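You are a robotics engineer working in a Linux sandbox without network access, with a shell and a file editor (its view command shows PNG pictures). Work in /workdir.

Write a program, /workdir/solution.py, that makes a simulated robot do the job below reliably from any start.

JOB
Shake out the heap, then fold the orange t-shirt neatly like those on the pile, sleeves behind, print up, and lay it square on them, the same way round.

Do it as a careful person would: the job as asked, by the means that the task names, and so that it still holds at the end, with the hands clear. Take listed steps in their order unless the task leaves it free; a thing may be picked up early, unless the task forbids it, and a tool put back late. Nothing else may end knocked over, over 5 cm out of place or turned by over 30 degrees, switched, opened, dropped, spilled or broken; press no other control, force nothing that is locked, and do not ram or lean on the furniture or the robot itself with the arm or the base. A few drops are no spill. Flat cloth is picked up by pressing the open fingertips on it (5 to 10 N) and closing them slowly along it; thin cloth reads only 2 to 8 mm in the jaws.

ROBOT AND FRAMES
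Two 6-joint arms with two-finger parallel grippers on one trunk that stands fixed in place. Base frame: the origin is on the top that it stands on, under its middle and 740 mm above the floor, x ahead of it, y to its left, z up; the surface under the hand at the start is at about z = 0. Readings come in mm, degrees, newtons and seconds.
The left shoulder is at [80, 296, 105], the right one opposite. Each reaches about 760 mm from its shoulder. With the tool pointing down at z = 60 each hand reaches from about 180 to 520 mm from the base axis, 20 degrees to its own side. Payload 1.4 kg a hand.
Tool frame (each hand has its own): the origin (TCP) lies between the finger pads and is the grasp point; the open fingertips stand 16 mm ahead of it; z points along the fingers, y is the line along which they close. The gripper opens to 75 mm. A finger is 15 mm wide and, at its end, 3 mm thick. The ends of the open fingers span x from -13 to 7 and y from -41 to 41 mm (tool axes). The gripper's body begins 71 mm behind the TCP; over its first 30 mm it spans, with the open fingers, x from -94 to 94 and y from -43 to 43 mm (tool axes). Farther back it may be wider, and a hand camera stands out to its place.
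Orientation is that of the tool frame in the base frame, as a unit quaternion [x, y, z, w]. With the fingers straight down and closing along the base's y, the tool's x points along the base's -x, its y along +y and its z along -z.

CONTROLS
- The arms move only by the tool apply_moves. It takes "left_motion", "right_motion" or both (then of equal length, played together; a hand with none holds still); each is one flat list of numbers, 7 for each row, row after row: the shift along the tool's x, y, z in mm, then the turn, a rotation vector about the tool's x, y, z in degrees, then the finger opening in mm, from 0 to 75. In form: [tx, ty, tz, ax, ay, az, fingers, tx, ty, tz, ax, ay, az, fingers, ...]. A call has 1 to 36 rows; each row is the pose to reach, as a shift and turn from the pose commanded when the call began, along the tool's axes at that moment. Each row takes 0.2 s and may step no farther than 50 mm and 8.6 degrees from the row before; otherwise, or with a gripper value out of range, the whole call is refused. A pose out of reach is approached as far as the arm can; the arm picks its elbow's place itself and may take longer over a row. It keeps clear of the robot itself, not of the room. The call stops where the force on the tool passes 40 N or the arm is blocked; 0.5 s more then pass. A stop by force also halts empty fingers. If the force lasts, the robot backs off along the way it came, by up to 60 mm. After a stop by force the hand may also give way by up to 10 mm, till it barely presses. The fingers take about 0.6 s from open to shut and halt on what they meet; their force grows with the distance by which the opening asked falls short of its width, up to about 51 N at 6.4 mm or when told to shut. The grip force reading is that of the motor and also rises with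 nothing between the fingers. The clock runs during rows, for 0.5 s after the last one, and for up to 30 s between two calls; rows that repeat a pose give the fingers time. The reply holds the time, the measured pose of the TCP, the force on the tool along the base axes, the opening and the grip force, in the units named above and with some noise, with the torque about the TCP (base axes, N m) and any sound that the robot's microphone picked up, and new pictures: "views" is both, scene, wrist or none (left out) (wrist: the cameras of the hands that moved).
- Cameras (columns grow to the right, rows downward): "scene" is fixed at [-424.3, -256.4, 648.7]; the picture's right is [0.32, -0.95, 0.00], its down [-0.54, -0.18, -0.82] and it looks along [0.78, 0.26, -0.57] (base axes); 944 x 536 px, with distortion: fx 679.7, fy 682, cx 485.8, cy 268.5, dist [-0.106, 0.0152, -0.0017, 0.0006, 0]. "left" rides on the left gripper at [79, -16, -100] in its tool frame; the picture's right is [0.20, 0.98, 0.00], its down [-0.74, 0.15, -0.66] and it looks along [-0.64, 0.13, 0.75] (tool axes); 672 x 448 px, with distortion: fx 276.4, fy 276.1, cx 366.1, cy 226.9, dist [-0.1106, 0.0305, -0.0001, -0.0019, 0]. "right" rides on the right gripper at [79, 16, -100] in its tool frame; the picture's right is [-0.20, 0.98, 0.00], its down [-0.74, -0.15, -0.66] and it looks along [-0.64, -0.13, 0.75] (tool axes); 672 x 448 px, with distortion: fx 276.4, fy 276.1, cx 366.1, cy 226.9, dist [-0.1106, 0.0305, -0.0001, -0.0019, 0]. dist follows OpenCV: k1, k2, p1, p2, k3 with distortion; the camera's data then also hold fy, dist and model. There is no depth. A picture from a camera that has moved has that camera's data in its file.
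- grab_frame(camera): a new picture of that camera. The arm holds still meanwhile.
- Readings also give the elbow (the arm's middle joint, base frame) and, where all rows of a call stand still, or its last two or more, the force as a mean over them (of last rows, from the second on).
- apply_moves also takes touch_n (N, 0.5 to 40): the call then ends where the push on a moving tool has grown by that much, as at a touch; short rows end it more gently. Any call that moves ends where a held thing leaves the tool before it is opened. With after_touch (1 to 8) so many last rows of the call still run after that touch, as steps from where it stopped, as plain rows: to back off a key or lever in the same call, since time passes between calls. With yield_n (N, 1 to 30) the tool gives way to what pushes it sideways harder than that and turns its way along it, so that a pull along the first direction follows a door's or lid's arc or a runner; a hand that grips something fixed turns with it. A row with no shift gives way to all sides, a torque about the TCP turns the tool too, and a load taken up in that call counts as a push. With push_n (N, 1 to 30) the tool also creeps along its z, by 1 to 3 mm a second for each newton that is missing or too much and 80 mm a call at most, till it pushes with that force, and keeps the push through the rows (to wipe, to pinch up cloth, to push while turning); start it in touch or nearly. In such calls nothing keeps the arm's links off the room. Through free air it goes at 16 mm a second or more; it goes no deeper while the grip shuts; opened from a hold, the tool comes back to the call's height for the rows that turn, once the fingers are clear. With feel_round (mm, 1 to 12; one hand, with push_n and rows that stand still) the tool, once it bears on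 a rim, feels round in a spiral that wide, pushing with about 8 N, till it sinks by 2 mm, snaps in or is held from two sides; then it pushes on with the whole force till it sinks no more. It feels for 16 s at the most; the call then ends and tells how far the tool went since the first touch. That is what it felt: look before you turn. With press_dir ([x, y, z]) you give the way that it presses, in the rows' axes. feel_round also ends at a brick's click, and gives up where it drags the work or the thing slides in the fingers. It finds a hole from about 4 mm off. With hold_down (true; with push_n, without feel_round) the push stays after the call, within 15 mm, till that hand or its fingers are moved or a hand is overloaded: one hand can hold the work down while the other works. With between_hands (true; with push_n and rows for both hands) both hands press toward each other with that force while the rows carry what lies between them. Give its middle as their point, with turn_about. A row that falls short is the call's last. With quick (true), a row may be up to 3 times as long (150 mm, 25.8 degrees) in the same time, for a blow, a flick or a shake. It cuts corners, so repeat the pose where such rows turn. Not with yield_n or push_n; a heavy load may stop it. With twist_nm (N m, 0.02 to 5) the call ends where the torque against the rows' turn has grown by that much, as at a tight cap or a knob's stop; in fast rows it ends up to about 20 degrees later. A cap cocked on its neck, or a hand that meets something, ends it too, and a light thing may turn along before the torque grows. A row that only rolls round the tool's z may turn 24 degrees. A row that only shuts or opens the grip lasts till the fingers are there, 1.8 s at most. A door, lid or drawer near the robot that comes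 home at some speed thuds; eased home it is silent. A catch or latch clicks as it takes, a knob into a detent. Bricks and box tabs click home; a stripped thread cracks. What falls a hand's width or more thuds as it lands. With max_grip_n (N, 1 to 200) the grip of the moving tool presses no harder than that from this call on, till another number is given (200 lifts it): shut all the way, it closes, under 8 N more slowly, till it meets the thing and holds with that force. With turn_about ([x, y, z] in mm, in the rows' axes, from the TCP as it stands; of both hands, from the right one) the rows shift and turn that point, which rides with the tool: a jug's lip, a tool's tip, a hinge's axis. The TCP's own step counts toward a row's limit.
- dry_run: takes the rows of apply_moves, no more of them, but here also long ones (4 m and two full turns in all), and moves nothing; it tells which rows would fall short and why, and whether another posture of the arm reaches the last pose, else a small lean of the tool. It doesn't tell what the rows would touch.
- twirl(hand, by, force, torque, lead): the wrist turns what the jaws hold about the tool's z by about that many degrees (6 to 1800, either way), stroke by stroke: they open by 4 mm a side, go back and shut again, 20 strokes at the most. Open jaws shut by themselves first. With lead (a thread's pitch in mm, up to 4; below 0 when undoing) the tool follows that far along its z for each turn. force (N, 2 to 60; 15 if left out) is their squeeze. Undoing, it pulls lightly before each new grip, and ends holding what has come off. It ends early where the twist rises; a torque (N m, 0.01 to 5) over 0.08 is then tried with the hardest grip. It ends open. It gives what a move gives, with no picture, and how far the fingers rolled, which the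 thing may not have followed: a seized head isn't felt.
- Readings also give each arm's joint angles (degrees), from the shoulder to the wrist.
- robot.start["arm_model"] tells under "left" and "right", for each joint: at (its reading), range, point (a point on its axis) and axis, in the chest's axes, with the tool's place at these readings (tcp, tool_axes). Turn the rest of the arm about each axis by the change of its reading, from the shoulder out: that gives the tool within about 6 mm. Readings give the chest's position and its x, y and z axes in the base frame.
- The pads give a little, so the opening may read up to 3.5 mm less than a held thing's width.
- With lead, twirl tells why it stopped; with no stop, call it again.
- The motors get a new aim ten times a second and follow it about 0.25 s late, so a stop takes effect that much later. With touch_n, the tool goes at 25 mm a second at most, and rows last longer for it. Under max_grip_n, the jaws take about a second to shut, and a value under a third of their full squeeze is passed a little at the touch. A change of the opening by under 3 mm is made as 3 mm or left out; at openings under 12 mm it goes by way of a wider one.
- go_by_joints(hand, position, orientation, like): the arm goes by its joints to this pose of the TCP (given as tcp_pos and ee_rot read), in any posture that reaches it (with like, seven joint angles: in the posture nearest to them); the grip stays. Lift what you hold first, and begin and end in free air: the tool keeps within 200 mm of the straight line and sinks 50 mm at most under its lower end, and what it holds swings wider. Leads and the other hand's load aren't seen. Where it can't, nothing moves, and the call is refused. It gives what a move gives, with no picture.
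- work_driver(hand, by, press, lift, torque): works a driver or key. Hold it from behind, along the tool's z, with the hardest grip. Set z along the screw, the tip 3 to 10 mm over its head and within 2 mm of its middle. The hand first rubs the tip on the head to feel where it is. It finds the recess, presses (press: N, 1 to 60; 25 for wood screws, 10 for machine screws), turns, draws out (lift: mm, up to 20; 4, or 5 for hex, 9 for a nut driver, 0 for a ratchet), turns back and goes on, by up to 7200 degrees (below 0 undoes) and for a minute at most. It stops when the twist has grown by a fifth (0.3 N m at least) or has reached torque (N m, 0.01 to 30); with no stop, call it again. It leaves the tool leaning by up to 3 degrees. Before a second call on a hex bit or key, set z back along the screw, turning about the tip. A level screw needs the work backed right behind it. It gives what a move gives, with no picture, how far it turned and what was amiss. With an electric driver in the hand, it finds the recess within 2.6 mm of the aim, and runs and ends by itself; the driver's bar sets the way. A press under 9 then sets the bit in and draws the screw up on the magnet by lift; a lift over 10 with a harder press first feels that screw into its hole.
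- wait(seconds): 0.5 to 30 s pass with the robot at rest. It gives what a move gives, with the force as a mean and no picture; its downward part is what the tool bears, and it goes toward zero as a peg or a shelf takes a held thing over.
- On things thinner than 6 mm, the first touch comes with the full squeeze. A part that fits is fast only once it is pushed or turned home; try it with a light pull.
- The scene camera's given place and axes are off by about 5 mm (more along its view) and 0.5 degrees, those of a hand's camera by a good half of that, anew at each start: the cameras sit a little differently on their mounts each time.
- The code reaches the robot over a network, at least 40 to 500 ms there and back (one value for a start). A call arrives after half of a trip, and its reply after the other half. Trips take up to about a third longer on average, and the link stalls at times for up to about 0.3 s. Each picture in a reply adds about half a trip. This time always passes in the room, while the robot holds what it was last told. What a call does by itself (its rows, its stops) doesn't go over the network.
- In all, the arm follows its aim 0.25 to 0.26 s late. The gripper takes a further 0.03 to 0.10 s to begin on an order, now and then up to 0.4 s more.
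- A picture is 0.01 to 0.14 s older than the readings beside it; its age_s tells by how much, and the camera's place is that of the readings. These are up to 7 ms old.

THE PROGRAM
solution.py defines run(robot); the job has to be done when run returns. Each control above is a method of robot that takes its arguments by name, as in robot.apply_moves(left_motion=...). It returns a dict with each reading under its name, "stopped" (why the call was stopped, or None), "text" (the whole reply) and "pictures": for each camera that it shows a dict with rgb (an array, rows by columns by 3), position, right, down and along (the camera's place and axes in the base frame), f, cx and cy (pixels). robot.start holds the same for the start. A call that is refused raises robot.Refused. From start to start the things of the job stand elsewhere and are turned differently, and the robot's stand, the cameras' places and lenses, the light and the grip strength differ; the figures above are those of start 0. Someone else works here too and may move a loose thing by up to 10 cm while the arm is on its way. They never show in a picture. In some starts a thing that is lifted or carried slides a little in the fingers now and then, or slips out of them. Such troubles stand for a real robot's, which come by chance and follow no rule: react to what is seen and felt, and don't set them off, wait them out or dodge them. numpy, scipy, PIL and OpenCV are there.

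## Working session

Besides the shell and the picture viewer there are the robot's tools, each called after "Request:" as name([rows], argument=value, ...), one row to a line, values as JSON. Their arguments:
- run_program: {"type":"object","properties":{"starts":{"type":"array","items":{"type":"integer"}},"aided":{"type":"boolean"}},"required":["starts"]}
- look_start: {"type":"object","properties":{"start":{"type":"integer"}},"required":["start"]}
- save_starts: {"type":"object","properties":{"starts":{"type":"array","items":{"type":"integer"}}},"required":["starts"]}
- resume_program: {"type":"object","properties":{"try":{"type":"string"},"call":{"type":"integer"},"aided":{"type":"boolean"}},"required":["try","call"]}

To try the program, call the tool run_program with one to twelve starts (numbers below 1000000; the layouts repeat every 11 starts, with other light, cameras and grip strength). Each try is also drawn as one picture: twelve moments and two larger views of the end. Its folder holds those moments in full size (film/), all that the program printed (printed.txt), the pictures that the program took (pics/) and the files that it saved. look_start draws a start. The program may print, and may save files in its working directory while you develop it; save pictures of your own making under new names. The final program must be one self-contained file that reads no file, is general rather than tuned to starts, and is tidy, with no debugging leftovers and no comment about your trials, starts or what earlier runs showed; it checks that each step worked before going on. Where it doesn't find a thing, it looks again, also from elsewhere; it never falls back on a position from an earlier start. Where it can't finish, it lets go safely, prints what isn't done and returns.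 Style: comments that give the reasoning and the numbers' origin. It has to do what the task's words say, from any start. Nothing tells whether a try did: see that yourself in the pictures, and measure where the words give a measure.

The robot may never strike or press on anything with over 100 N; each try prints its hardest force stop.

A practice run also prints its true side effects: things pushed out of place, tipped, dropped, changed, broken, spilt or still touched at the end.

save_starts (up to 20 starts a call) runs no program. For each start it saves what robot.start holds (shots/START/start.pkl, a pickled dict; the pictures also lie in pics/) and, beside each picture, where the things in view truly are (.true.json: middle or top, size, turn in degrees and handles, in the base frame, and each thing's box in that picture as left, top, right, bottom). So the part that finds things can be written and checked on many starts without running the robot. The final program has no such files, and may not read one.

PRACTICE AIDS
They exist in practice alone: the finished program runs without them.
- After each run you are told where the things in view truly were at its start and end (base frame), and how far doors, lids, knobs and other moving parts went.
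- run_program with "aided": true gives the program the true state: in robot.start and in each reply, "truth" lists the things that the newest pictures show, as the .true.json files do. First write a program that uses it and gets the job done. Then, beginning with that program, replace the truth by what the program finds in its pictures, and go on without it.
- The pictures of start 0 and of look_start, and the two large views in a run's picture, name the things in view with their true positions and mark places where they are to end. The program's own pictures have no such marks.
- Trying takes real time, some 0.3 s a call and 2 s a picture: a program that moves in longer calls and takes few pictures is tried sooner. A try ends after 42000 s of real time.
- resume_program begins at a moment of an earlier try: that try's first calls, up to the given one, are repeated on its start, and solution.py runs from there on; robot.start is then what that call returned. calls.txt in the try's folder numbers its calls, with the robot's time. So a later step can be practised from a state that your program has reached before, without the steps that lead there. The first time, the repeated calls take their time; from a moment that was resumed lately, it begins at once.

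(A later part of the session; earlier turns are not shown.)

```bash
cd /workdir; cat src/e_spread.py
```

```text
# ---------------------------------------------------------------- shaking out

# The shirt, measured lying flat (mm): its body's width, and from the collar's tips to the print's middle.
BODY, PRINT_DOWN = 280.0, 126.0


class Flat:
    """What is seen of the hem, and of the yoke at the other end if the shirt lies open."""

    def __init__(self, sight):
        self.sight = sight
        self.hem, self.down, self.width, self.hem_misfit = sight.hem(widths=(240, 305))
        self.open = self.face_up = False
        if self.hem_misfit > 4.6 or sight.area < 72000:
            return
        # Either shoulder may be tucked under. A flat yoke fits to 2 or 3 mm, a crumpled one to 4 or more.
        self.top, self.up, misfit = min((sight.yoke(-self.down, YOKE[side * YOKE[:, 1] <= 70]) for side in (1, -1)),
                                        key=lambda fit: fit[2])
        emblem, area = sight.emblem()
        # The whole print covers 4000 mm2; a pleat may hide much of it.
        self.face_up = area > 500 and np.linalg.norm(self.top - PRINT_DOWN * self.up - emblem) < 45
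        self.open = misfit < 3.7 and (self.top - self.hem) @ self.up > 270 and (self.face_up or area <= 500)
        log('  flat: yoke %.1f print %.0f up %s length %.0f' % (misfit, area, self.face_up, (self.top - self.hem) @ self.up))

    def at_shoulder(self, across):
        """A place to pinch on the shoulder, so far to the left of the collar's middle."""
        start = self.top - 100 * self.up + across * left_of(self.up)
        return self.sight.border(start, self.up) - 20 * self.up

    def at_hem(self, across):
        """A place to pinch on the hem, so far to the same side.

        It is measured from the nearer side edge; but an edge along the wall was held, and may be folded."""
        left = -left_of(self.down)
        side = -np.sign(left[0]) if abs(left[0]) > 0.7 else np.sign(across)
        aside = np.clip(side * (self.width - BODY) / 2 + across, 12 - self.width / 2, self.width / 2 - 12)
        return self.sight.border(self.hem - 45 * self.down + aside * left, self.down) - 18 * self.down


class Spreader(Hands):
    """Gets from a heap to a shirt that lies flat and print up."""

    bite = 17.0         # how far from the outline a corner is pinched

    def best_grasps(self, grasps, turning=0.0):
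        """The grasps, with either hand turned a little where it can't otherwise get there."""
        found = []
        for turns in sorted(itertools.product((0, 35, -35), repeat=len(grasps)), key=np.count_nonzero):
            tried = {h: (spot, closing + t) for (h, (spot, closing)), t in zip(grasps.items(), turns)}
            found.append((self.pinch_postures(tried, turning)[1] + 50 * np.count_nonzero(turns), tried))
            if found[-1][0] < 150:
                break
        return min(found, key=lambda f: f[0])

    def within_reach(self, spot):
        """The nearest place that is clear of the mast and of the wall."""
        return np.array([np.clip(spot[0], 100, self.room.far - 42), spot[1]])

    def corner_grasp(self, sight, corner):
        way = sight.inward(corner)
        return self.within_reach(corner + self.bite * way), heading(way) + 90

    def pair(self, grasps):
        return dict(zip(HANDS, sorted(grasps, key=lambda g: -g[0][1])))

    def shake_by_one(self, sight, point):
        """Hangs the shirt from the outline's point nearest to this one that a hand can take, and trails it out."""
        for corner in [point] + sorted(sight.outline[::12], key=lambda p: np.linalg.norm(p - point)):
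            for h in sorted(HANDS, key=lambda h: -SIDE[h] * (corner[1] - self.middle)):
                cost, grasp = self.best_grasps({h: self.corner_grasp(sight, corner)})
                if cost < 200 and sight.grid.read(sight.depth, grasp[h][0][None]) > 4:
                    show(sight, 'trail', [grasp[h][0]], spy=self.robot)
                    self.pinch(grasp, hover=90)
                    self.trail(h)
                    return h
        raise Trouble("no hand can get at the shirt")

    def spread_by(self, sight, corners):
        """Draws the shirt taut between two corners and lays it down with the rest trailing toward the wall."""
        grasps = self.best_grasps(self.pair([self.corner_grasp(sight, c) for c in corners]))[1]
        show(sight, 'spread', [g[0] for g in grasps.values()], spy=self.robot)
        self.pinch(grasps)
        line = Line(self)
        line.hang(290, 370, 445)
        log('span', line.span)
        x, far = np.interp(line.span, [260, 440], [135, 185]), self.room.far - 50       # a long line has to clear the arms' feet
        line.lay([(far, 370), (far, 300), (x + 10, 90), (x, 14)])

    def lay_lengthwise(self, sight, grasps):
        """Hangs the shirt by one end and lays it away from the robot.

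        It is longer than the table is deep, so a pleat below the print takes up the rest."""
        grasps = self.best_grasps(self.pair(grasps))[1]
        show(sight, 'hem', [g[0] for g in grasps.values()], spy=self.robot)
        self.pinch(grasps, opening=36)
        line, length = Line(self), 365.0
        line.hang(280, length + 35, BODY + 5)
        log('span', line.span)
        self.shake(HANDS, 1)
        near, far = 122.0, self.room.far - 62
        back = (length - 5 - (far - near)) / 2          # the pleat is three layers thick
        turn_at = near + 0.6 * length
        line.lay([(near, length), (near + 60, length - 60), (turn_at, 0.4 * length),
                  (turn_at - back, 0.4 * length - back), (far, 10)])

    def lay_crosswise(self, flat, across):
        """Hangs the shirt by a line along it, and lays it away from the robot with its collar to the left.

        A line to the right of its middle (seen from above, the collar ahead) keeps the same face up, and
        what lies beyond the line gets folded under. A line to the left turns the shirt over."""
        closing, turning = heading(flat.up) + 90, wrap(90 - heading(flat.up))
        grasps = {"left": (self.within_reach(flat.at_shoulder(across)), closing),
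                  "right": (self.within_reach(flat.at_hem(across)), closing)}
        cost, grasps = self.best_grasps(grasps, turning)
        show(flat.sight, 'side%d' % across, [g[0] for g in grasps.values()], [flat.top + YOKE @ [flat.up, left_of(flat.up)]], spy=self.robot); log('cost', cost)
        self.pinch(grasps, opening=34 if abs(across) < 110 else 28, turning=turning)
        line, depth = Line(self), BODY / 2 + abs(across)
        line.hang(260, depth + 110, 362)
        log('span', line.span)
        self.shake(HANDS, 1, 60)
        # The lower sleeve touches first, and has to be moving away from the robot then, so that it trails.
        far = self.room.far - 58
        near = max(far - depth - 5, 165.0)
        line.lay([(near - 55, depth + 95), (near - 5, depth + 50), (near + 20, depth - 8), (far, 10)], 25)

    def trailing_corners(self, sight, spread):
        """Two corners to go on with, and whether they look like the ends of a hem.

        They are those on the wall's side. Where only one trails after a spread, or a sleeve does,
        the other is that end of the spread line which is farther from it."""
        x, y = sight.outline.T
        ends = [sight.corner(side * y - 1000 * (x > x.min() + 110)) for side in (1, -1)]
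        start = max(x.max() - 130, max(ends[0][0], ends[1][0]) + 35 if spread else 0)
        if x.max() < start + 25:
            return None, False
        corners = [sight.corner(sight.outline @ unit([1.2, side]) - 1000 * (x < start)) for side in (1, -1)]
        gap = np.linalg.norm(corners[0] - corners[1])
        # A trailing sleeve leaves a notch at the armpit; the hem's end has none.
        trailing = sight.outline[x > start].astype(np.float32)
        notch = max(cv2.pointPolygonTest(cv2.convexHull(trailing), tuple(map(float, p)), True) for p in trailing)
        log('  notch %.0f gap %.0f' % (notch, gap), 100 * sight.fill(corners))
        if 235 < gap < 310 and notch < 17 and abs(corners[0][0] - corners[1][0]) < 95:
            return corners, True
        if np.ptp(x) > 255 and gap > 150:
            return corners, False
        tip = max(corners, key=lambda corner: corner[0])
        return [tip, max(ends, key=lambda end: np.linalg.norm(end - tip))], False

    def shake_out(self, sight, rounds=24):
        """Hanging from any point, a shirt's lowest point is a corner; held by two corners it shows others.

        That leads from corner to corner to the hem, by which the whole shirt can be laid flat."""
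        done, tail = [], None           # the steps since the shirt last hung from one hand, and the side it trailed to
        for _ in range(rounds):
            flat, ends, last = Flat(sight), sight.ends(), done[-1] if done else None
            length = np.linalg.norm(ends[0] - ends[1])
            corners, hem_like = self.trailing_corners(sight, last == "spread") if last in ("spread", "lengthwise", "crosswise") else (None, False)
            log('  after', last, 'hem %.1f W %.0f area %.0f ends %.0f' % (flat.hem_misfit, flat.width, sight.area, length), hem_like)
            if flat.open and flat.face_up:
                return flat
            fresh = done[-2:] != ["lengthwise"] * 2 and done.count("lengthwise") < 4
            if time.time() - T0 > LIMIT:
                break
            try:
                if flat.open and done.count("crosswise") < 3:
                    self.lay_crosswise(flat, 128)
                    done.append("crosswise")
                elif flat.hem_misfit < (3.6 if last in (None, "trail") else 4.6) and sight.area > 50000 and fresh:
                    self.lay_lengthwise(sight, [(self.within_reach(flat.at_hem(a)), heading(flat.down)) for a in (118, -118)])
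                    done.append("lengthwise")
                elif hem_like and fresh:
                    self.lay_lengthwise(sight, [self.corner_grasp(sight, c) for c in corners])
                    done.append("lengthwise")
                elif corners and done.count("spread") < 5 or last == "trail" and length > (385 if len(done) == 1 else 340):
                    self.spread_by(sight, corners or ends)
                    done.append("spread")
                else:
                    merit = SIDE[tail] * sight.outline[:, 1] if last == "trail" else np.linalg.norm(sight.outline - sight.centre, axis=1)
                    tail = OTHER[self.shake_by_one(sight, sight.corner(merit))]
                    done = done + ["trail"] if last == "trail" else ["trail"]
                self.bite = Spreader.bite
            except Missed:
                log('MISSED')
                self.bite += 9
                if self.bite > 40:
                    done, self.bite = [], Spreader.bite
            except Trouble as trouble:
                log('TROUBLE', trouble)
                tail = self.put_down()
                done = ["trail"] if tail else []
            sight = self.survey()
        raise Trouble("the shirt could not be laid flat")

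    def put_down(self):
        """Lays down whatever the hands still hold. Returns the side to which it trails from one hand, if it does."""
        self.anchor()
        holding = [h for h in HANDS if self.arms[h].grip == 0 and self.holds(h)]
        idle = [h for h in HANDS if h not in holding]
        if idle:
            self.move({**{h: self.raised(h, max(self.arms[h].tip()[2], 80)) for h in idle}, "grip": 30.0})
        if len(holding) == 1:
            self.move({idle[0]: PARKED, "grip": OPEN})
            try:
                self.trail(holding[0])
                return idle[0]
            except Trouble:
                self.anchor()
        if holding:
            self.move({h: self.natural(h, (240, self.middle + SIDE[h] * 130), 40) for h in holding})
            self.release(holding)
        return None
```

```bash
cd /workdir; cat src/f_pile.py dev/base.py dev/harness.py
```

```text
# ---------------------------------------------------------------- the pile

PILE_TOP = 41.0             # two folded shirts, from the parallax of their top
TURN_RADIUS = 260.0         # two fingertips 80 mm apart steer a pile this wide down to a radius of about 130 mm


def along_arcs(pose, side, length, bend):
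    """Where pushes take a pose (x, y, heading): `side` is their course from its heading, `bend` their turn."""
    chord = length * np.sinc(bend / 360.0)
    course = np.radians(pose[..., 2] + side + bend / 2)
    return np.stack([pose[..., 0] + chord * np.cos(course), pose[..., 1] + chord * np.sin(course), pose[..., 2] + bend], -1)


class Pusher(Spreader):
    """Finds the pile, and slides it over the table with the open fingertips against its lowest shirt."""

    def inspect(self, spot, z, colour):
        """A close look from above at a folded shirt, from more sides where a part of its outline is hidden."""
        pictures = []
        for offset in ((40, 0), (-50, 30), (0, -60)):
            h = "left" if spot[1] > 0 else "right"
            pictures.append(self.look_at(h, xyz(spot, z), 340, offset))
            grid = Grid((spot[0] - 260, spot[0] + 260), (spot[1] - 260, spot[1] + 260), 2.0)
            sight = Sight(pictures, self.room, z, grid, colour)
            if len(pictures) > 1 and len(sight.unseen) < 25:
                break
            spot = sight.centre
        self.anchor()
        return sight

    def find_pile(self, guess, up=None):
        """The pile's top; where it is not at the guessed place, the whole table is searched."""
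        places = np.linspace(self.room.right + 220, self.room.left - 220, 4)
        for spot in ([] if guess is None else [guess]) + [np.array([220.0, y]) for y in places]:
            try:
                sight = self.inspect(spot, PILE_TOP - 5, blueness)
                if np.linalg.norm(sight.centre - spot) > 70:
                    sight = self.inspect(sight.centre, PILE_TOP - 5, blueness)
            except Trouble:
                self.anchor()
                continue
            box = Box(sight, up)
            show(sight, 'pile', [box.centre + 80 * box.up], [box.corners()], spy=self.robot, grid=Grid((spot[0] - 200, spot[0] + 200), (spot[1] - 280, spot[1] + 280), 1.0), z=36)
            log('pile', box.centre, '%.0f' % heading(box.up), box.size, '%.2f' % box.fill, [(t['name'][7:11], t['centre'][:2], t['yaw'] + 90) for t in self.reply.get('truth', []) if 'folded' in t['name']])
            if box.fill > 0.85 and 140 < box.size.min() and box.size.max() < 240:
                return box
        raise Trouble("the pile is not to be seen")

    def pile_crowding(self, poses, half, keep_off):
        """By how much the pile, at its worst pose, comes too near the robot, the table's ends or these points."""
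        up = direction(poses[:, 2]).T
        reach_x, reach_y = np.abs(up) @ half, np.abs(up) @ half[::-1]
        misses = [poses[:, 0] + reach_x + 12 - self.room.far, poses[:, 1] + reach_y - self.room.left,
                  self.room.right - poses[:, 1] + reach_y, reach_x - poses[:, 0] - 60]
        feet = [[x, side * y] for x in (20, 100) for y in range(200, 401, 40) for side in (1, -1)]
        points = np.vstack([feet, [[115, 300], [115, -300], [55, 0], [40, 40], [40, -40]], keep_off])[:, None] - poses[:, :2]
        local = np.abs(np.stack([(points * up).sum(-1), (points * left_of(up)).sum(-1)], -1))
        return max(np.max(misses), (half + 6 - local).min(-1).max(), 0.0)

    def push_postures(self, pose, half, side, length, bend):
        """The hand and the postures for one push, from 16 mm short of the pile on, and their cost."""
        shares = np.linspace(0, 1, 2 + int(length / 60))
        poses = along_arcs(pose, side, shares * length, shares * bend)
        poses = np.vstack([along_arcs(pose, side, -16.0, 0.0), poses])
        behind, found = half[side // 90 % 2] + 7, []
        # The fingers lean toward the pile, so that only their tips touch it; their backs slope by 20 degrees.
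        for h, (face, lean) in itertools.product(HANDS, ((180, -25), (0, 45))):
            tips = poses[:, :2] - behind * direction(poses[:, 2] + side).T
            outward = heading(tips[0] - self.arms[h].base)
            roll = wrap(poses[0, 2] + side + face - outward)
            if abs(roll) > 135 or np.linalg.norm(tips - self.arms[h].base, axis=1).max() > 560:
                continue
            q, path, worst = {OTHER[h]: PARKED, h: np.array([-SIDE[h] * outward, 5, 115, 50, 90, np.clip(SIDE[h] * roll, -110, 110)])}, [], 0.0
            for tip, course in zip(tips, poses[:, 2] + side):
                axes = tool(course + face, lean)
                upright = tool(course + face, lean + (25 if lean < 0 else -25))

                def task(tcp, now):
                    # The tips lie level and square to the course; the lean may go, but only down to upright.
                    across = now[:, :, 1] @ np.array([xyz(direction(course), 0), [0, 0, 1]]).T
                    return np.hstack([reach(xyz(tip, 7), axes, (0, 0.15, 0))(tcp, now), 200 * across,
                                      np.maximum(turn_between(upright, now)[:, 1:2] * np.sign(lean), 0)])

                q, cost = self.solve({h: task}, q)
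                path, worst = path + [q], max(worst, cost)
            found.append((worst, h, path))
        return min(found, key=lambda f: f[0], default=(np.inf, None, None))

    def plan_push(self, pose, half, goal, slack, keep_off):
        """The first of the best two pushes that take the pile to the goal; `slack` weighs x, y and heading."""
        moves = np.array([(side, length, share * min(np.degrees(length / TURN_RADIUS), 32)) for side in range(0, 360, 90)
                          for length in range(10, 440, 10) for share in np.linspace(-1, 1, 7)])
        effort = 0.6 + moves[:, 1] / 400 + (moves[:, 2] / 30) ** 2
        firsts = along_arcs(pose, *moves.T)
        shares = np.linspace(0, 1, 9)

        def crowding(start, move):
            poses = along_arcs(start, move[0], shares * move[1], shares * move[2])
            # The pushing hand's body stands 94 mm back from its fingertips and 43 mm to each side.
            ahead = direction(poses[:, 2] + move[0])
            body = poses[:, 0] - (half[int(move[0]) // 90 % 2] + 117) * ahead[0] + 43 * np.abs(ahead[1])
            return max(self.pile_crowding(poses, half, keep_off), body.max() + 10 - self.room.far)

        allowed = self.pile_crowding(pose[None], half, keep_off) + 1
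        free = [i for i in range(len(moves)) if crowding(pose, moves[i]) <= allowed]
        ends = np.concatenate([firsts[free, None], along_arcs(firsts[free, None], *moves.T)], 1)
        costs = (((ends - goal) / slack) ** 2).sum(-1) + effort[free, None] + np.r_[0, effort]
        tried = {}

        def postures(start, move):
            key = (move[0], *np.round(np.r_[start, move[1:]] / [25, 25, 8, 30, 8]))         # near pushes fare alike
            if key not in tried:
                tried[key] = self.push_postures(start, half, int(move[0]), *move[1:])[0]
            return tried[key] < 120

        for i, j in zip(*np.unravel_index(np.argsort(costs, axis=None)[:20000], costs.shape)):
            first, second = moves[free[i]], moves[j - 1] if j else None
            if second is not None and crowding(firsts[free[i]], second) > allowed or len(tried) > 90:
                continue
            if postures(pose, first) and (second is None or postures(firsts[free[i]], second)):
                log('  push plan', first, second, '%.1f' % costs[i, j], len(tried))
                return first
        raise Trouble("no hand can slide the pile to its place")

    def slide(self, pose, half, goal, slack, locate, keep_off=np.zeros((0, 2))):
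        """Slides the pile to the goal, push by push; locate(expected pose) looks where it has got to."""
        for _ in range(8):
            goal = np.array([*goal[:2], pose[2] + wrap(goal[2] - pose[2])])
            if np.linalg.norm((pose - goal) / slack) < 1.5:
                return pose
            side, length, bend = self.plan_push(pose, half, goal, slack, keep_off)
            cost, h, path = self.push_postures(pose, half, int(side), length, bend)
            log('  push', h, '%.0f' % cost, 'expect', along_arcs(pose, side, length, bend))
            self.travel(self.postures({h: self.raised(h, 110, path[0][h])}, path[0]), OPEN)
            self.go({h: path[0][h], "straight": True, "pace": 0.6}, {h: path[0][h], "rows": 2})
            self.go(*[{h: q[h], "straight": True, "pace": 0.35} for q in path[1:]])
            hanging(self, self.robot, 'push')
            back = self.arms[h].tip()[:2] - 22 * direction(pose[2] + side + bend)
            self.go(*[{h: (xyz(back, z), self.arms[h].orientation()), "pace": 0.6} for z in (12, 110)])
            pose = locate(along_arcs(pose, side, length, bend))
        raise Trouble("the pile could not be slid to its place")
def hanging(w, spy, tag):
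    cv2.imwrite('h%02d_%s.jpg' % (COUNT[0], tag), w.grab('scene')['rgb'][..., ::-1])
def begin(spy):
    w = Pusher(spy)
    pics = [w.picture(c, spy.start['pictures'][c]) for c in ('left', 'right', 'scene')]
    for q in ([22, -8, 92, 84, 90, -60], [-5, -14, 102, 64, 90, 50], SURVEY):
        w.go({h: np.array(q, float) for h in HANDS}, {'hold': HANDS, 'rows': 2})
        pics += [w.picture(h) for h in HANDS]
    pics.append(w.picture('scene'))
    for c in ('left', 'right', 'scene'):
        own = [p for p in pics if (p.hand or 'scene') == c]; w.wood[c] = wood_colour(own)
        for p in own: p.wood = w.wood[c]
    n = calibrate(pics, w.arms); measure_room(pics, w.room)
    log('calib', n, w.room.far, w.room.left, w.room.right, w.wood)
    save_state(w); w.calib = pics
    with open('calib.pkl', 'wb') as f: pickle.dump([dict(p.__dict__, rgb=cv2.imencode('.png', p.rgb)[1], free=cv2.imencode('.png', p.free)[1]) for p in pics], f)
    return w, Sight(pics[-3:-1], w.room, 10)
def again(w, z, fn):
    for k in range(3):
        try: return fn(w.survey(z))
        except Missed: log('MISSED')
    raise Trouble('missed thrice')


# ================================================================ development harness
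import os, pickle, time, traceback, re
START = int(re.search(r'start(\d+)', os.getcwd()).group(1)) if re.search(r'start(\d+)', os.getcwd()) else -1
T0 = time.time()
np.set_printoptions(suppress=True, linewidth=170, precision=1)
def log(*a):
    with open('log.txt', 'a') as f: print(*a, file=f)
class Spy:
    def __init__(s, robot): s.r, s.start, s.Refused, s.n, s.truth = robot, robot.start, robot.Refused, 0, None
    def __getattr__(s, name):
        def call(**kw):
            r = getattr(s.r, name)(**kw); s.n += 1
            if name != 'grab_frame':
                rows = max([len(kw.get(h + '_motion', ())) // 7 for h in HANDS])
                log('#%d %s %d rows t=%.1f wall=%.0f %s' % (s.n, name[:5], rows, r.get('time', -1), time.time() - T0, r.get('stopped') or ''),
                    *['| %s %s F%s o%.1f g%.0f' % (h[0], np.round(r[h + '_tcp_pos']), np.round(r[h + '_ft_force']), r[h + '_opening'], r[h + '_grip_force']) for h in HANDS if h + '_motion' in kw],
                    *[k for k in r if ' hand ' in k or 'sound' in k or 'heard' in k])
            for t in (r.get("truth") or [] if name == "grab_frame" else []):
                if 'orange' in t['name']:
                    s.truth = t
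                    log('#%d   truth' % s.n, {k: t[k] for k in t if k in ('own_corners', 'neck', 'lies_open', 'top_z', 'size', 'yaw')})
            return r
        return call
def mosaic(sight, z=3):
    pts = sight.grid.at(z); acc = 0; ws = 1e-6
    for p in sight.pictures:
        w = (p.sample(p.free, pts) > 0) * (p.place[2] / np.linalg.norm(pts - p.place, axis=-1)) ** 12
        acc = acc + w[..., None] * p.sample(p.rgb, pts); ws = ws + w
    return np.ascontiguousarray((acc / ws[..., None]).astype(np.uint8)[..., ::-1])
COUNT = [0]
def show(sight, tag, marks=(), lines=(), spy=None, grid=None, z=3):
    COUNT[0] += 1
    big = Sight.__new__(Sight); big.grid = grid or Grid((0, 470), (-330, 330), 1.0); big.pictures = sight.pictures
    im = mosaic(big, z); px = lambda p: tuple(int(round(v)) for v in big.grid.to_cell(np.asarray(p)[:2])[::-1])
    for p in sight.outline[::4]: cv2.circle(im, px(p), 0, (0, 255, 0))
    for m in marks: cv2.circle(im, px(m), 5, (255, 0, 0), 2)
    for l in lines: cv2.polylines(im, [np.array([px(p) for p in l])], True, (255, 255, 0), 1)
    if spy and spy.truth and 'own_corners' in spy.truth:
        for n, c in zip(('h', 'h', 's', 's', 'n'), spy.truth['own_corners'] + [spy.truth['neck']]):
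            cv2.putText(im, n, np.add(px(c), (-4, 4)), 0, .5, (255, 255, 255), 1)
    cv2.imwrite('v%02d_%s.jpg' % (COUNT[0], tag), im)
    with open('v%02d.pkl' % COUNT[0], 'wb') as f:
        pickle.dump([dict(p.__dict__, rgb=cv2.imencode('.png', p.rgb)[1], free=cv2.imencode('.png', p.free)[1]) for p in sight.pictures], f)
    log('  view', COUNT[0], tag, 'call', spy.n if spy else '', 'area %.0f unseen %d' % (sight.area, len(sight.unseen)))
def save_state(w):
    with open('/workdir/dev/state/%d.pkl' % START, 'wb') as f:
        pickle.dump((w.room.__dict__, {h: {k: v for k, v in w.arms[h].__dict__.items() if k != 'room'} for h in HANDS}, w.wood), f)
def resume(cls, spy):
    w = cls.__new__(cls); w.robot, w.reply, w.room = spy, spy.start, Room()
    room, arms, *more = pickle.load(open('/workdir/dev/state/%d.pkl' % START, 'rb')); w.room.__dict__.update(room); w.arms = {}; w.middle = 0.0
    w.wood = more[0] if more else {(p['hand'] or 'scene'): p['wood'] for p in pickle.load(open('/workdir/runs/017_start%d/calib.pkl' % START, 'rb'))}
    for h in HANDS:
        a = w.arms[h] = Arm.__new__(Arm); a.__dict__.update(arms[h]); a.room = w.room
    w.adrift = set(HANDS); w.anchor()
    for h in HANDS:
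        w.arms[h].grip = OPEN if w.reply[h + '_opening'] > 15 else 0.0
    return w
def run(robot):
    try: experiment(Spy(robot))
    except Exception:
        log(traceback.format_exc()); print(traceback.format_exc().splitlines()[-1][-120:])
```

```bash
cd /workdir; cat dev/e14.py dev/e15.py dev/e11.py
```

```text
LIMIT = 1e9
class Strip:
    """`at` counts down from the collar's tips and in from the far edge"""
    def __init__(self, sight):
        up = direction(90); out = -left_of(up); along = sight.outline @ up; self.sight = sight
        edge = np.array([sight.border(sight.centre + (t - sight.centre @ up) * up, out) for t in np.linspace(along.min() + 30, along.max() - 70, 12)])
        slope, offset = np.polyfit(edge @ up, edge @ out, 1)
        self.up = unit(up + slope * out); self.inward = left_of(self.up)
        self.top, way, self.misfit = sight.yoke(self.up, YOKE[np.abs(YOKE[:, 1]) <= 70])
        self.half = (self.top - offset * out) @ self.inward; self.origin = self.top - self.half * self.inward
        self.length = (self.top - sight.border(self.top - 200 * self.up, -self.up)) @ self.up
        self.widths = [(sight.border(self.at(t, 40), self.inward) - self.origin) @ self.inward for t in (60, 100, 140, 200, 280, self.length - 30)]
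        log('strip half %.0f length %.0f misfit %.1f way %.0f head %.0f' % (self.half, self.length, self.misfit, heading(way) - heading(self.up), heading(self.up)), np.round(self.widths), self.origin)
    def at(self, down, across): return self.origin - down * self.up + across * self.inward
def shots(w, spy, tag, cams=('scene',)):
    for c in cams: cv2.imwrite('h%02d_%s_%s.jpg' % (COUNT[0], tag, c[0]), w.grab(c)['rgb'][..., ::-1])
def fold_over(w, travel, land, pitch, loft, cams=('scene',)):
    a = {h: w.arms[h].tip()[:2] for h in HANDS}; R = {h: tool(w.yaw(h)) for h in HANDS}; steps = []
    for f in (.05, .2, .35, .5, .65, .8, .92, 1):
        st = {'pace': .55}
        for h, d in travel.items():
            n = np.linalg.norm(d); z = min(loft * n + 18, 24 + .95 * n * f, land + 1.0 * n * (1 - f))
            st[h] = (xyz(a[h] + f * d, z), turn(pitch * f * unit(np.cross([0, 0, 1.], xyz(d, 0)))) @ R[h])
        steps.append(st)
    w.go(*steps[:5]); w.check_hold(HANDS); shots(w, w.robot, 'mid', cams); w.go(*steps[5:]); w.check_hold(HANDS); shots(w, w.robot, 'down', cams[1:])
    w.release(HANDS, 28, 20 * unit(sum(travel.values())), 60)
def second_fold(w, s, spy, var):
    st = Strip(s); W = np.clip(2 * st.half, 162, 172); n, u = st.inward, st.up
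    hem = s.border(s.border(st.at(st.length - 40, W), n) - 12 * n, -u) + 10 * u
    rel = s.outline - st.origin; tip = s.outline[(rel @ n - 1000 * (rel @ u < -220)).argmax()]; way = s.inward(tip); log('sleeve tip', (tip - st.origin) @ np.array([-u, n]).T)
    gs = {'left': (tip + 16 * way, heading(way) + 90), 'right': (hem, heading(n) if 'x' in var else heading(u))}; cost, gs = w.best_grasps(gs); log('cost', cost)
    show(s, 'fold1', [g[0] for g in gs.values()] + [st.top], [[st.at(0, 0), st.at(st.length, 0), st.at(st.length, W), st.at(0, W)]], spy=spy)
    w.pinch(gs, opening=30)
    d = {h: (w.arms[h].tip()[:2] - st.origin) @ n - W for h in HANDS}; log('flaps', d)
    fold_over(w, {h: -(2 * d[h] - 8) * n for h in HANDS}, 18, 40, .4)
def half_fold(w, s, spy, var):
    st = Strip(s); u, n = st.up, st.inward; mid = st.at(st.length - 30, 80)
    far, near = (s.border(s.border(mid, k * n) - 14 * k * n, -u) + 13 * u for k in (-1, 1))
    cost, gs = w.best_grasps({'left': (far, heading(n)), 'right': (near, heading(n) if 'x' in var else heading(u))}); log('cost', cost)
    show(s, 'strip', [far, near], spy=spy); w.pinch(gs, opening=36)
    tips = {h: w.arms[h].tip()[:2] for h in HANDS}; span = np.linalg.norm(far - near); centre = np.mean(st.widths[2:5]) / 2
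    fold_over(w, {h: st.at(25, centre - SIDE[h] * span / 2) - tips[h] for h in HANDS}, 24, 20, .45, ('scene', 'left', 'right'))
def carry(w, s, spy, goal, goal_heading, top, var):
    box = Box(s, direction(90)); u = box.up; n = left_of(u); log('packet', box.centre, heading(u), box.size, box.fill)
    turning = wrap(goal_heading + 180 - heading(u)); gs = {}
    for h in HANDS:
        out = unit(u - SIDE[h] * n); corner = s.border(box.centre + (box.size[0] / 2 - 70) * u - SIDE[h] * (box.size[1] / 2 - 55) * n, out)
        gs[h] = (corner - 14 * out, heading(out))
    cost, gs = w.best_grasps(gs, turning); log('cost', cost, gs)
    show(s, 'packet', [g[0] for g in gs.values()], [box.corners()], spy=spy, z=12); w.pinch(gs, opening=46, turning=turning)
    b = Line(w); c = direction(goal_heading); hang = (b.centre - box.centre) @ u + box.size[0] / 2; aside = (b.centre - box.centre) @ n
    end = goal + (hang - box.size[0] / 2) * c + aside * left_of(-c); along = b.heading + turning; start = end - (hang + 5) * c; log('hang', hang, 'span', b.span, b.heading, b.skew)
    slow = lambda p, *steps: [{**s, 'pace': p} for s in steps]
    w.go(*slow(.6, b.at(b.centre - 15 * u, 50, b.heading), b.at(b.centre - 90 * u, hang + 30, b.heading))); w.check_hold(HANDS); shots(w, spy, 'lift', ('scene', 'left', 'right'))
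    here = b.centre - 90 * u
    w.go(*slow(.6, *[b.at(here + f * (start - here), hang + top + 35, b.heading + min(1, 1.3 * f) * turning) for f in (.25, .5, .75, 1)]), {'hold': HANDS, 'rows': 3}); w.check_hold(HANDS); shots(w, spy, 'over', ('scene', 'left', 'right'))
    w.go(*slow(.45, b.at(start + 12 * c, hang + top - 5, along), b.at(end - 20 * c, top + 42, along), b.at(end, top + 18, along))); w.check_hold(HANDS); w.release(HANDS, 30)
def experiment(spy):
    w = resume(Pusher, spy); var = ''
    w.lay_crosswise(Flat(w.survey()), 82)
    second_fold(w, w.survey(6), spy, var)
    half_fold(w, w.survey(8), spy, var)
    carry(w, w.survey(12), spy, np.array([275., -170]), -15, 0, var)
    s = w.survey(12); box = Box(s, direction(0)); log('packet', box.centre, heading(box.up), box.size, box.fill); show(s, 'end', [], [box.corners()], spy=spy, z=12); shots(w, spy, 'end')
LIMIT = 1e9
def shots(w, tag, cams=('scene',)):
    for c in cams: cv2.imwrite('h%02d_%s_%s.jpg' % (COUNT[0], tag, c[0]), w.grab(c)['rgb'][..., ::-1])
class Brace:
    def __init__(self, hands):
        self.hands = hands
        left, right = (hands.arms[h].tip() for h in HANDS)
        self.centre, self.span, self.z = (left + right)[:2] / 2, np.linalg.norm((left - right)[:2]), (left + right)[2] / 2
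        self.heading = 90 + wrap(heading(left - right) - 90)
        self.skew = {h: hands.yaw(h) - self.heading for h in HANDS}
        self.q = {h: hands.arms[h].q for h in HANDS}; self.worst = 0
    def to(self, centre, z, along=None, pace=.6, span=None):
        a, b = np.r_[self.centre, self.z, self.heading, self.span], np.r_[centre, z, self.heading if along is None else along, span or self.span]
        steps = []
        for x, y, z, along, span in np.linspace(a, b, 1 + int(np.ceil(max(np.linalg.norm((b - a)[:3]) / 85, abs(b - a)[3] / 24, .1))))[1:]:
            tips = {h: xyz([x, y] + SIDE[h] * span / 2 * direction(along), z) for h in HANDS}
            firm = np.interp(z, [120, 300], [1, .4]) * np.array([.4, .2, .3])
            self.q, cost = self.hands.solve({h: reach(tips[h], tool(along + self.skew[h]), firm) for h in HANDS}, self.q)
            steps.append({**self.q, 'straight': True, 'pace': pace}); self.worst = max(self.worst, cost)
            log('    ', np.round([x, y, z, along]), 'cost %.0f' % cost, *[(round(float(np.linalg.norm(self.hands.arms[h].tip(self.q[h]) - tips[h])), 1), np.round(turn_between(tool(along + self.skew[h]), self.hands.arms[h].orientation(self.q[h])))) for h in HANDS])
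        self.centre, self.z, self.heading, self.span = b[:2], b[2], b[3], b[4]
        return steps
def pinch_at(w, grasps, opening=40.0, hover=60.0, turning=0.0, floor=0.0):
    q, cost = w.pinch_postures(grasps, turning); log('pinch cost %.0f' % cost)
    if cost > 900: raise Trouble("the hands can't get at the cloth there")
    w.travel(w.postures({h: w.raised(h, floor + hover, q[h]) for h in grasps}, q), opening)
    w.go({**{h: w.raised(h, floor + 14, q[h]) for h in grasps}, "pace": 0.6}, {**{h: w.raised(h, floor - 4, q[h]) for h in grasps}, "rows": 2})
    level = {h: w.arms[h].tip(w.joints(h))[2] for h in grasps}; log('level', level)
    w.shut(grasps, lambda share, more: {h: w.raised(h, level[h] - 7 - more, q[h]) for h in grasps}, opening)
    if not all(w.holds(h) for h in grasps):
        w.release(list(grasps)); raise Missed("a pinch took no cloth")
def double(w, flat, centre, B=92., bottom=172.):
    spots = [flat.sight.border(flat.top - 100 * flat.up + b * left_of(flat.up), flat.up) - 15 * flat.up for b in (B, -B)]
    gs = w.pair([(w.within_reach(p), heading(flat.up)) for p in spots])
    natural = heading(flat.up) + (0 if flat.face_up else 180)
    goal = min((50, 130), key=lambda g: abs(wrap(g - natural))); turning = wrap(goal - natural); u = direction(goal)
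    show(flat.sight, 'shoulders', [g[0] for g in gs.values()], spy=w.robot); log('natural', natural, 'turning', turning)
    pinch_at(w, gs, 36, turning=turning)
    b = Brace(w); hang = 340.; along = b.heading + turning; fold = centre - 97 * u
    w.go(*b.to(b.centre - 10 * flat.up, 60), *b.to([260, b.centre[1]], hang + 35, span=b.span + 4)); w.check_hold(HANDS); w.shake(HANDS, 1, 80)
    w.go(*b.to(fold + (bottom + 10) * u, hang + 25, along), {'hold': HANDS, 'rows': 3}); w.check_hold(HANDS); shots(w, 'hang')
    w.go(*b.to(fold + bottom * u, hang), *b.to(fold - 5 * u, hang - bottom - 5), *b.to(fold + 152 * u, 16)); w.check_hold(HANDS); w.release(HANDS, 30)
    return u
class Doubled:
    def __init__(self, sight, up):
        self.sight = sight; self.print, area = sight.emblem()
        edge = np.array([sight.border(self.print + b * left_of(up), -up) for b in np.linspace(-65, 65, 9)])
        slope = np.polyfit(edge @ left_of(up), edge @ up, 1)[0]; self.up = u = unit(up - slope * left_of(up)); self.left = l = left_of(u)
        top, way, misfit = sight.yoke(u, YOKE[np.abs(YOKE[:, 1]) <= 63])
        self.below = np.median((self.print - edge) @ u)
        log('doubled head %.0f print %s area %.0f below %.0f | yoke %.1f way %.0f top' % (heading(u), self.print, area, self.below, misfit, heading(way)), (top - self.print) @ np.array([u, l]).T,
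            'sides', [[round((sight.border(self.at(a, 0), s * l) - self.print) @ l) for a in (-45, -15, 20, 55, 85)] for s in (1, -1)])
    def at(self, a, b): return self.print + a * self.up + b * self.left
    def line(self, b, bite=14):
        return self.sight.border(self.at(0, b), self.up) - bite * self.up, self.sight.border(self.at(0, b), -self.up) + bite * self.up
def fold_one(w, d, goal, goal_heading, floor, F=72.):
    top, low = d.line(-F); turning = wrap(goal_heading - heading(d.up)); c = direction(goal_heading); l = left_of(c)
    show(d.sight, 'doubled', [top, low, d.print], spy=w.robot, z=8)
    pinch_at(w, {'left': (top, heading(d.up)), 'right': (low, heading(d.up))}, 42, turning=turning)
    b = Brace(w); depth = 140 + F; along = b.heading + turning
    end = goal + ((b.centre - d.print) @ d.up + d.below - 98) * c - (F + 8) * l
    w.go(*b.to(b.centre + 10 * d.left, 60), *b.to(b.centre + 110 * d.left, depth + 90, span=b.span + 4)); w.check_hold(HANDS); shots(w, 'lift', ('scene', 'left', 'right'))
    w.go(*b.to(end + (depth + 55) * l, depth + 95, along), {'hold': HANDS, 'rows': 3}); w.check_hold(HANDS); shots(w, 'over')
    w.go(*b.to(end + (depth + 5) * l, depth + 50), *b.to(end + (depth - 20) * l, depth - 8 + floor), *b.to(end, floor + 16)); w.check_hold(HANDS); w.release(HANDS, 32)
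def fold_two(w, d, floor, F=72., lift=125., inward=130.):
    top, low = d.line(F); show(d.sight, 'one', [top, low, d.print], spy=w.robot, z=floor + 12)
    pinch_at(w, {'left': (top, heading(d.up)), 'right': (low, heading(d.up))}, 42, floor=floor)
    b = Brace(w); a, l = b.centre, d.left
    w.go(*b.to(a - .2 * inward * l, floor + 45), *b.to(a - inward * l, floor + lift, span=b.span + 4), {'hold': HANDS, 'rows': 1}); w.check_hold(HANDS); shots(w, 'mid', ('scene', 'left', 'right'))
    w.go(*b.to(a - .8 * inward * l, floor + .9 * lift), *b.to(a, floor + 16)); w.check_hold(HANDS); w.release(HANDS, 32)
def experiment(spy):
    w = resume(Pusher, spy)
    u = double(w, Flat(w.survey()), np.array([255., 100]))
    fold_one(w, Doubled(w.survey(8), u), np.array([280., -170]), 0, 0)
    fold_two(w, Doubled(w.survey(10), direction(0)), 0)
    s = w.survey(14); box = Box(s, direction(0)); log('packet', box.centre, heading(box.up), box.size, box.fill); Doubled(s, direction(0)); show(s, 'end', [], [box.corners()], spy=spy, z=14); shots(w, 'end')
LIMIT = 4300
F = 84.
class Strip:
    """collar to the left; `at` counts down from the collar's tips and in from the far edge"""
    def __init__(self, sight):
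        up = direction(90); out = -left_of(up); along = sight.outline @ up
        edge = np.array([sight.border(sight.centre + (t - sight.centre @ up) * up, out) for t in np.linspace(along.min() + 30, along.max() - 70, 12)])
        slope, offset = np.polyfit(edge @ up, edge @ out, 1)
        self.up = unit(up + slope * out); self.inward = left_of(self.up)
        self.top, way, self.misfit = sight.yoke(self.up, YOKE[np.abs(YOKE[:, 1]) <= 70])
        self.half = (self.top - offset * out) @ self.inward; self.origin = self.top - self.half * self.inward
        self.length = (self.top - sight.border(self.top - 200 * self.up, -self.up)) @ self.up
        self.widths = [(sight.border(self.at(t, 40), self.inward) - self.origin) @ self.inward for t in (60, 100, 140, 200, 280, self.length - 30)]
        e, a = sight.emblem()
        log('strip half %.0f length %.0f misfit %.1f way %.0f bow %.1f' % (self.half, self.length, self.misfit, heading(way) - heading(self.up), np.abs(edge @ out - slope * (edge @ up) - offset).max()), np.round(self.widths), 'print', a, (e - self.origin) @ self.inward if a else '')
    def at(self, down, across): return self.origin - down * self.up + across * self.inward
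def second_fold(w, s, spy, var):
    st = Strip(s); W = np.clip(st.half + F, 164, 178); n, u = st.inward, st.up
    spots = {'left': s.border(st.at(100, W), u) - 20 * u, 'right': s.border(st.at(300, W), -u) + 18 * u}
    cost, gs = w.best_grasps({h: (p, heading(n)) for h, p in spots.items()}); log('cost', cost)
    show(s, 'fold1', list(spots.values()) + [st.top], [[st.at(0, 0), st.at(st.length, 0), st.at(st.length, W), st.at(0, W)]], spy=spy)
    w.pinch(gs, opening=34)
    a = {h: w.arms[h].tip()[:2] + SIDE[h] * 2 * u for h in HANDS}; R = {h: w.arms[h].orientation() for h in HANDS}
    top = {'left': (138, 136), 'right': (100, 98)} if 't' in var else dict.fromkeys(HANDS, (125, 128))
    def at(f, g, pace=.6): return {**{h: (xyz(a[h] - f * top[h][0] * n, 10 + g * (top[h][1] - 10)), R[h]) for h in HANDS}, 'pace': pace}
    w.go(at(.2, .3), at(1, 1, .7), {'hold': HANDS, 'rows': 1}); w.check_hold(HANDS); hanging(w, spy, 'fold2')
    w.go(at(.8, .9), at(0.03, 0.02)); w.check_hold(HANDS); w.release(HANDS, 28)
def half_fold(w, s, spy, var):
    st = Strip(s); u, n = st.up, st.inward; D = 205; H = 50 if 'L' in var else 110 if 'H' in var else 80
    mid = st.at(D, 80); spots = {'left': s.border(mid, -n) + 14 * n, 'right': s.border(mid, n) - 14 * n}
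    cost, gs = w.best_grasps({h: (p, heading(n)) for h, p in spots.items()}); log('cost', cost)
    show(s, 'strip', list(spots.values()), spy=spy); w.pinch(gs, opening=40)
    a = {h: w.arms[h].tip()[:2] - SIDE[h] * 2 * n for h in HANDS}; R = {h: w.arms[h].orientation() for h in HANDS}
    rest = st.length - D; T = 2 * rest - 24 - .7 * H + 40
    path = [(.1 * H, .5 * H), (.3 * H, H)] + [(t, H) for t in np.linspace(.3 * H, T - 90, 4)[1:]] + [(T - 30, 26), (T, 12)]
    q = {h: w.arms[h].q for h in HANDS}; steps = []
    for t, z in path:
        q = w.solve({h: reach(xyz(a[h] - t * u, z), w.arms[h].orientation(q[h]) if 0 else R[h], (1.5, .1, .6)) for h in HANDS}, q)[0]
        steps.append({**q, 'straight': True, 'pace': .55})
    w.go(*steps[:4]); w.check_hold(HANDS); hanging(w, spy, 'half'); w.go(*steps[4:]); w.check_hold(HANDS); w.release(HANDS, 28)
class Packet:
    def __init__(self, sight, up):
        xy = sight.grid.xy[sight.mask]; best = None
        for u in direction(heading(up) + np.arange(-40, 41, 1.)).T:
            low, high = np.percentile(xy @ np.array([u, left_of(u)]).T, [1, 99], axis=0)
            if best is None or np.prod(high - low) < best[0]: best = (np.prod(high - low), u, low, high)
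        _, self.up, low, high = best; self.size = (high - low) / .98 + 3; self.centre = (low + high) / 2 @ [self.up, left_of(self.up)]
        log('packet', self.centre, '%.0f' % heading(self.up), self.size, 'fill %.2f' % (sight.area / np.prod(self.size)))
    def box(self): return self.centre + np.array([[-1, -1], [-1, 1], [1, 1], [1, -1]]) * self.size / 2 @ [self.up, left_of(self.up)]
def tow_plan(w, pk, goal, goal_up, leads, scale=1.):
    best = None; t = np.linspace(0, 1, 41)[:, None]
    for lead in leads:
        d = np.min(pk.size / 2 / (np.abs(direction(lead)) + 1e-6)) - 12; behind = scale * (72 ** 2 / d + d) - d
        e0, e1 = direction(heading(pk.up) + lead), direction(heading(goal_up) + lead); a0, a1 = pk.centre - behind * e0, goal - behind * e1; D = np.linalg.norm(a1 - a0)
        for k0, k1 in itertools.product((.15, .3, .45, .6, .8, 1.), (.05, .1, .2, .3, .45, .6)):
            p = [a0, a0 + k0 * D * e0, a1 - k1 * D * e1, a1]
            axle = (1 - t) ** 3 * p[0] + 3 * t * (1 - t) ** 2 * p[1] + 3 * t * t * (1 - t) * p[2] + t ** 3 * p[3]
            e = unit((1 - t) ** 2 * (p[1] - p[0]) + 2 * t * (1 - t) * (p[2] - p[1]) + t * t * (p[3] - p[2]))
            yaw = np.degrees(np.unwrap(np.arctan2(e[:, 1], e[:, 0]))) - lead; up = direction(yaw).T; centre = axle + behind * e
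            far = centre[:, 0] + np.abs(up) @ pk.size / 2 - (w.room.far - 10)
            cost = 3 * np.maximum(far, 0).max() ** 2
            for foot, r in ((w.arms['right'].base, 62), (w.arms['left'].base, 62), (np.zeros(2), 62)):
                rel = foot - centre; gap = np.linalg.norm(np.maximum(np.abs(np.c_[(rel * up).sum(1), (rel * left_of(up)).sum(1)]) - pk.size / 2, 0), axis=1)
                cost += 3 * np.maximum(r - gap, 0).max() ** 2
            step = np.linalg.norm(np.diff(axle, axis=0), axis=1) + 1e-6; near = np.linalg.norm(centre - goal, axis=1)[1:] < 200
            cost += (np.diff(yaw) ** 2 / step * (1 + 5 * near)).sum()
            if best is None or cost < best[0]: best = (cost, lead, centre + d * e, yaw, centre, d)
    log('tow plan cost %.0f lead %.0f' % best[:2]); return best
def side_shot(w, spy, tag):
    hanging(w, spy, tag); cv2.imwrite('h%02d_%s_r.jpg' % (COUNT[0], tag), w.grab('right')['rgb'][..., ::-1])
def let_go(w, h):
    back = -w.arms[h].orientation()[:, 2]; tip = w.arms[h].tip(); R = w.arms[h].orientation()
    w.go({h: (tip + [0, 0, 6], R), 'grip': 24., 'rows': 3}, {h: (tip + 45 * back + [0, 0, 6], R), 'pace': .4}, {h: (tip + 45 * back + [0, 0, 90], R)})
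def tow(w, s, pk, goal, goal_up, leads, top, lift, tilt, spy, scale=1.):
    h = 'right'; cost, lead, grip, yaw, centre, d = tow_plan(w, pk, goal, goal_up, leads, scale); e = direction(heading(pk.up) + lead)
    edge = s.border(pk.centre, e); show(s, 'packet', [edge], [pk.box(), np.vstack([grip, grip[::-1]])], spy=spy, z=12)
    w.scoop(h, edge, -e, tilt, 14, 58); w.check_hold([h]); R = w.arms[h].orientation(); g0 = w.arms[h].tip()[:2]
    rel = (g0 - pk.centre) @ e; log('grip at %.0f planned %.0f' % (rel, d)); steps = []; lefts = []
    along = np.r_[0, np.cumsum(np.linalg.norm(np.diff(grip, axis=0), axis=1))]; pick = [0]
    for k in range(1, 41):
        if along[k] - along[pick[-1]] > 45 or abs(yaw[k] - yaw[pick[-1]]) > 10 or k == 40: pick.append(k)
    for k in pick[1:]:
        e = direction(yaw[k] + lead); left = along[-1] - along[k]; tip = centre[k] + rel * e
        gap = np.linalg.norm(tip - goal)
        z = min(np.interp(left, [0, 90], [top + 16, top + lift]), np.interp(gap, [190, 270], [top + lift, 25])) if top else 22 - 8 * (k == 40)
        steps.append({h: (xyz(tip, z), turn([0, 0, yaw[k] - yaw[0]]) @ R), 'pace': .55}); lefts.append(left); log('   ', tip, '%.0f %.0f' % (z, yaw[k]))
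    cut = [int(np.abs(np.array(lefts) - v).argmin()) + 1 for v in (300, 120)]
    w.go({h: w.raised(h, 22), 'pace': .5}, *steps[:cut[0]])
    if top: side_shot(w, spy, 'towA')
    if cut[1] > cut[0]: w.go(*steps[cut[0]:cut[1]])
    if top: side_shot(w, spy, 'towB')
    w.go(*steps[cut[1]:]); w.check_hold([h]); let_go(w, h)
def look_pile(w, spy, tag, centre, c, marks=()):
    ps = [w.look_at('right', xyz(centre, 40), 340, off) for off in (-70 * c, 70 * c)]; w.anchor()
    x, y = centre; box = centre + np.array([[-1, -1], [-1, 1], [1, 1], [1, -1]]) * [99.5, 90] @ [c, left_of(c)]
    s = Sight(ps, w.room, 52, Grid((x - 220, x + 220), (y - 220, y + 280), 2.0), True); pk = Packet(s, c)
    log('off', (pk.centre - centre) @ np.array([c, left_of(c)]).T, 'turn %.0f' % wrap(heading(pk.up) - heading(c)), [(t['name'][7:11], t['centre'], t['yaw']) for t in w.reply.get('truth', []) if 'folded' in t['name']])
    show(s, tag, [], [box, pk.box()], spy=spy, grid=Grid((x - 200, x + 200), (y - 280, y + 280), 1.0), z=52); hanging(w, spy, tag)
    return s, pk
def nudge(w, s, pk, centre, c, spy, top=41):
    h = 'right'; u, l = pk.up, left_of(pk.up); want, spin = centre - pk.centre, np.radians(wrap(heading(c) - heading(u))); C = 72.; best = None
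    if np.hypot(np.linalg.norm(want), 110 * spin) < 12: return False
    for out, side in ((-u, l), (l, u), (-l, u)):
        for t in (-55, -28, 0, 28, 55):
            edge = s.border(pk.centre + t * side, out); p = edge - 14 * out - pk.centre
            A = np.vstack([C * C * np.eye(2) + np.outer(p, p), 110 * left_of(p)]) / (C * C + p @ p); b = np.r_[want, 110 * spin]
            v = np.linalg.lstsq(A, b, rcond=None)[0]
            if v @ out < .35 * np.linalg.norm(v): continue
            miss = np.linalg.norm(A @ v - b) + .03 * abs(t)
            if best is None or miss < best[0]: best = (miss, edge, out, v, np.degrees((A @ v)[2] / 110))
    if best is None or best[0] > .8 * np.linalg.norm(b): log('no nudge helps'); return False
    miss, edge, out, v, spin = best; log('nudge', edge, out, v, '%.0f miss %.0f' % (spin, miss))
    w.scoop(h, edge, -out, 25, 14, 54, top); w.check_hold([h]); R = w.arms[h].orientation(); g = w.arms[h].tip()
    w.go({h: (xyz(g[:2] + .2 * v, top + 22), R), 'pace': .4}, {h: (xyz(g[:2] + v + 3 * out, top + 16), turn([0, 0, spin]) @ R), 'pace': .35}); let_go(w, h)
    return True
def fold_all(w, flat, spy, var, centre, c):
    try: w.lay_crosswise(flat, -F)
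    except Missed: again(w, 3, lambda s: w.lay_crosswise(Flat(s), -F))
    again(w, 6, lambda s: second_fold(w, s, spy, var))
    again(w, 8, lambda s: half_fold(w, s, spy, var)); s = w.survey(12); pk = Packet(s, direction(90)); hanging(w, spy, 'packet')
    place(w, s, pk, spy, var, centre, c)
def place(w, s, pk, spy, var, centre, c):
    lift = 100 if 'U' in var else 30 if 'D' in var else 55
    if 'S' in var:
        tow(w, s, pk, np.array([270., -200]), direction(heading(c) + 45), [180], 0, 0, 40, spy); s = w.survey(12); pk = Packet(s, direction(heading(c) + 45))
        tow(w, s, pk, centre + 6 * c, c, [-150], 41, lift, 40, spy, .85)
    else: tow(w, s, pk, centre + 6 * c, c, [180], 41, lift, 40, spy, .7 if 'k' in var else .9)
    for k in range(3):
        s, pk = look_pile(w, spy, 'end', centre, c)
        if k == 2 or not nudge(w, s, pk, centre, c, spy): break
def experiment(spy):
    var = VARIANTS[START]; log('variant', var)
    w, s = begin(spy)
    pile = [t for t in spy.start['truth'] if 'blue' in t['name']][0]; c = direction(pile['yaw'] + 90); centre = np.array(pile['centre'][:2])
    fold_all(w, w.shake_out(s), spy, var, centre, c)
VARIANTS = {-1: 'tMS', 0: 'tM', 2: 'tLk', 3: 'HU', 5: 'tMD', 6: 'tHk', 7: 'LU', 8: 'MDk', 9: 'tLD', 10: 'tM', 11: 'Mk', 13: 'tMUk', 15: 'tHD', 24: 'Lk', 26: 'tM'}
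```

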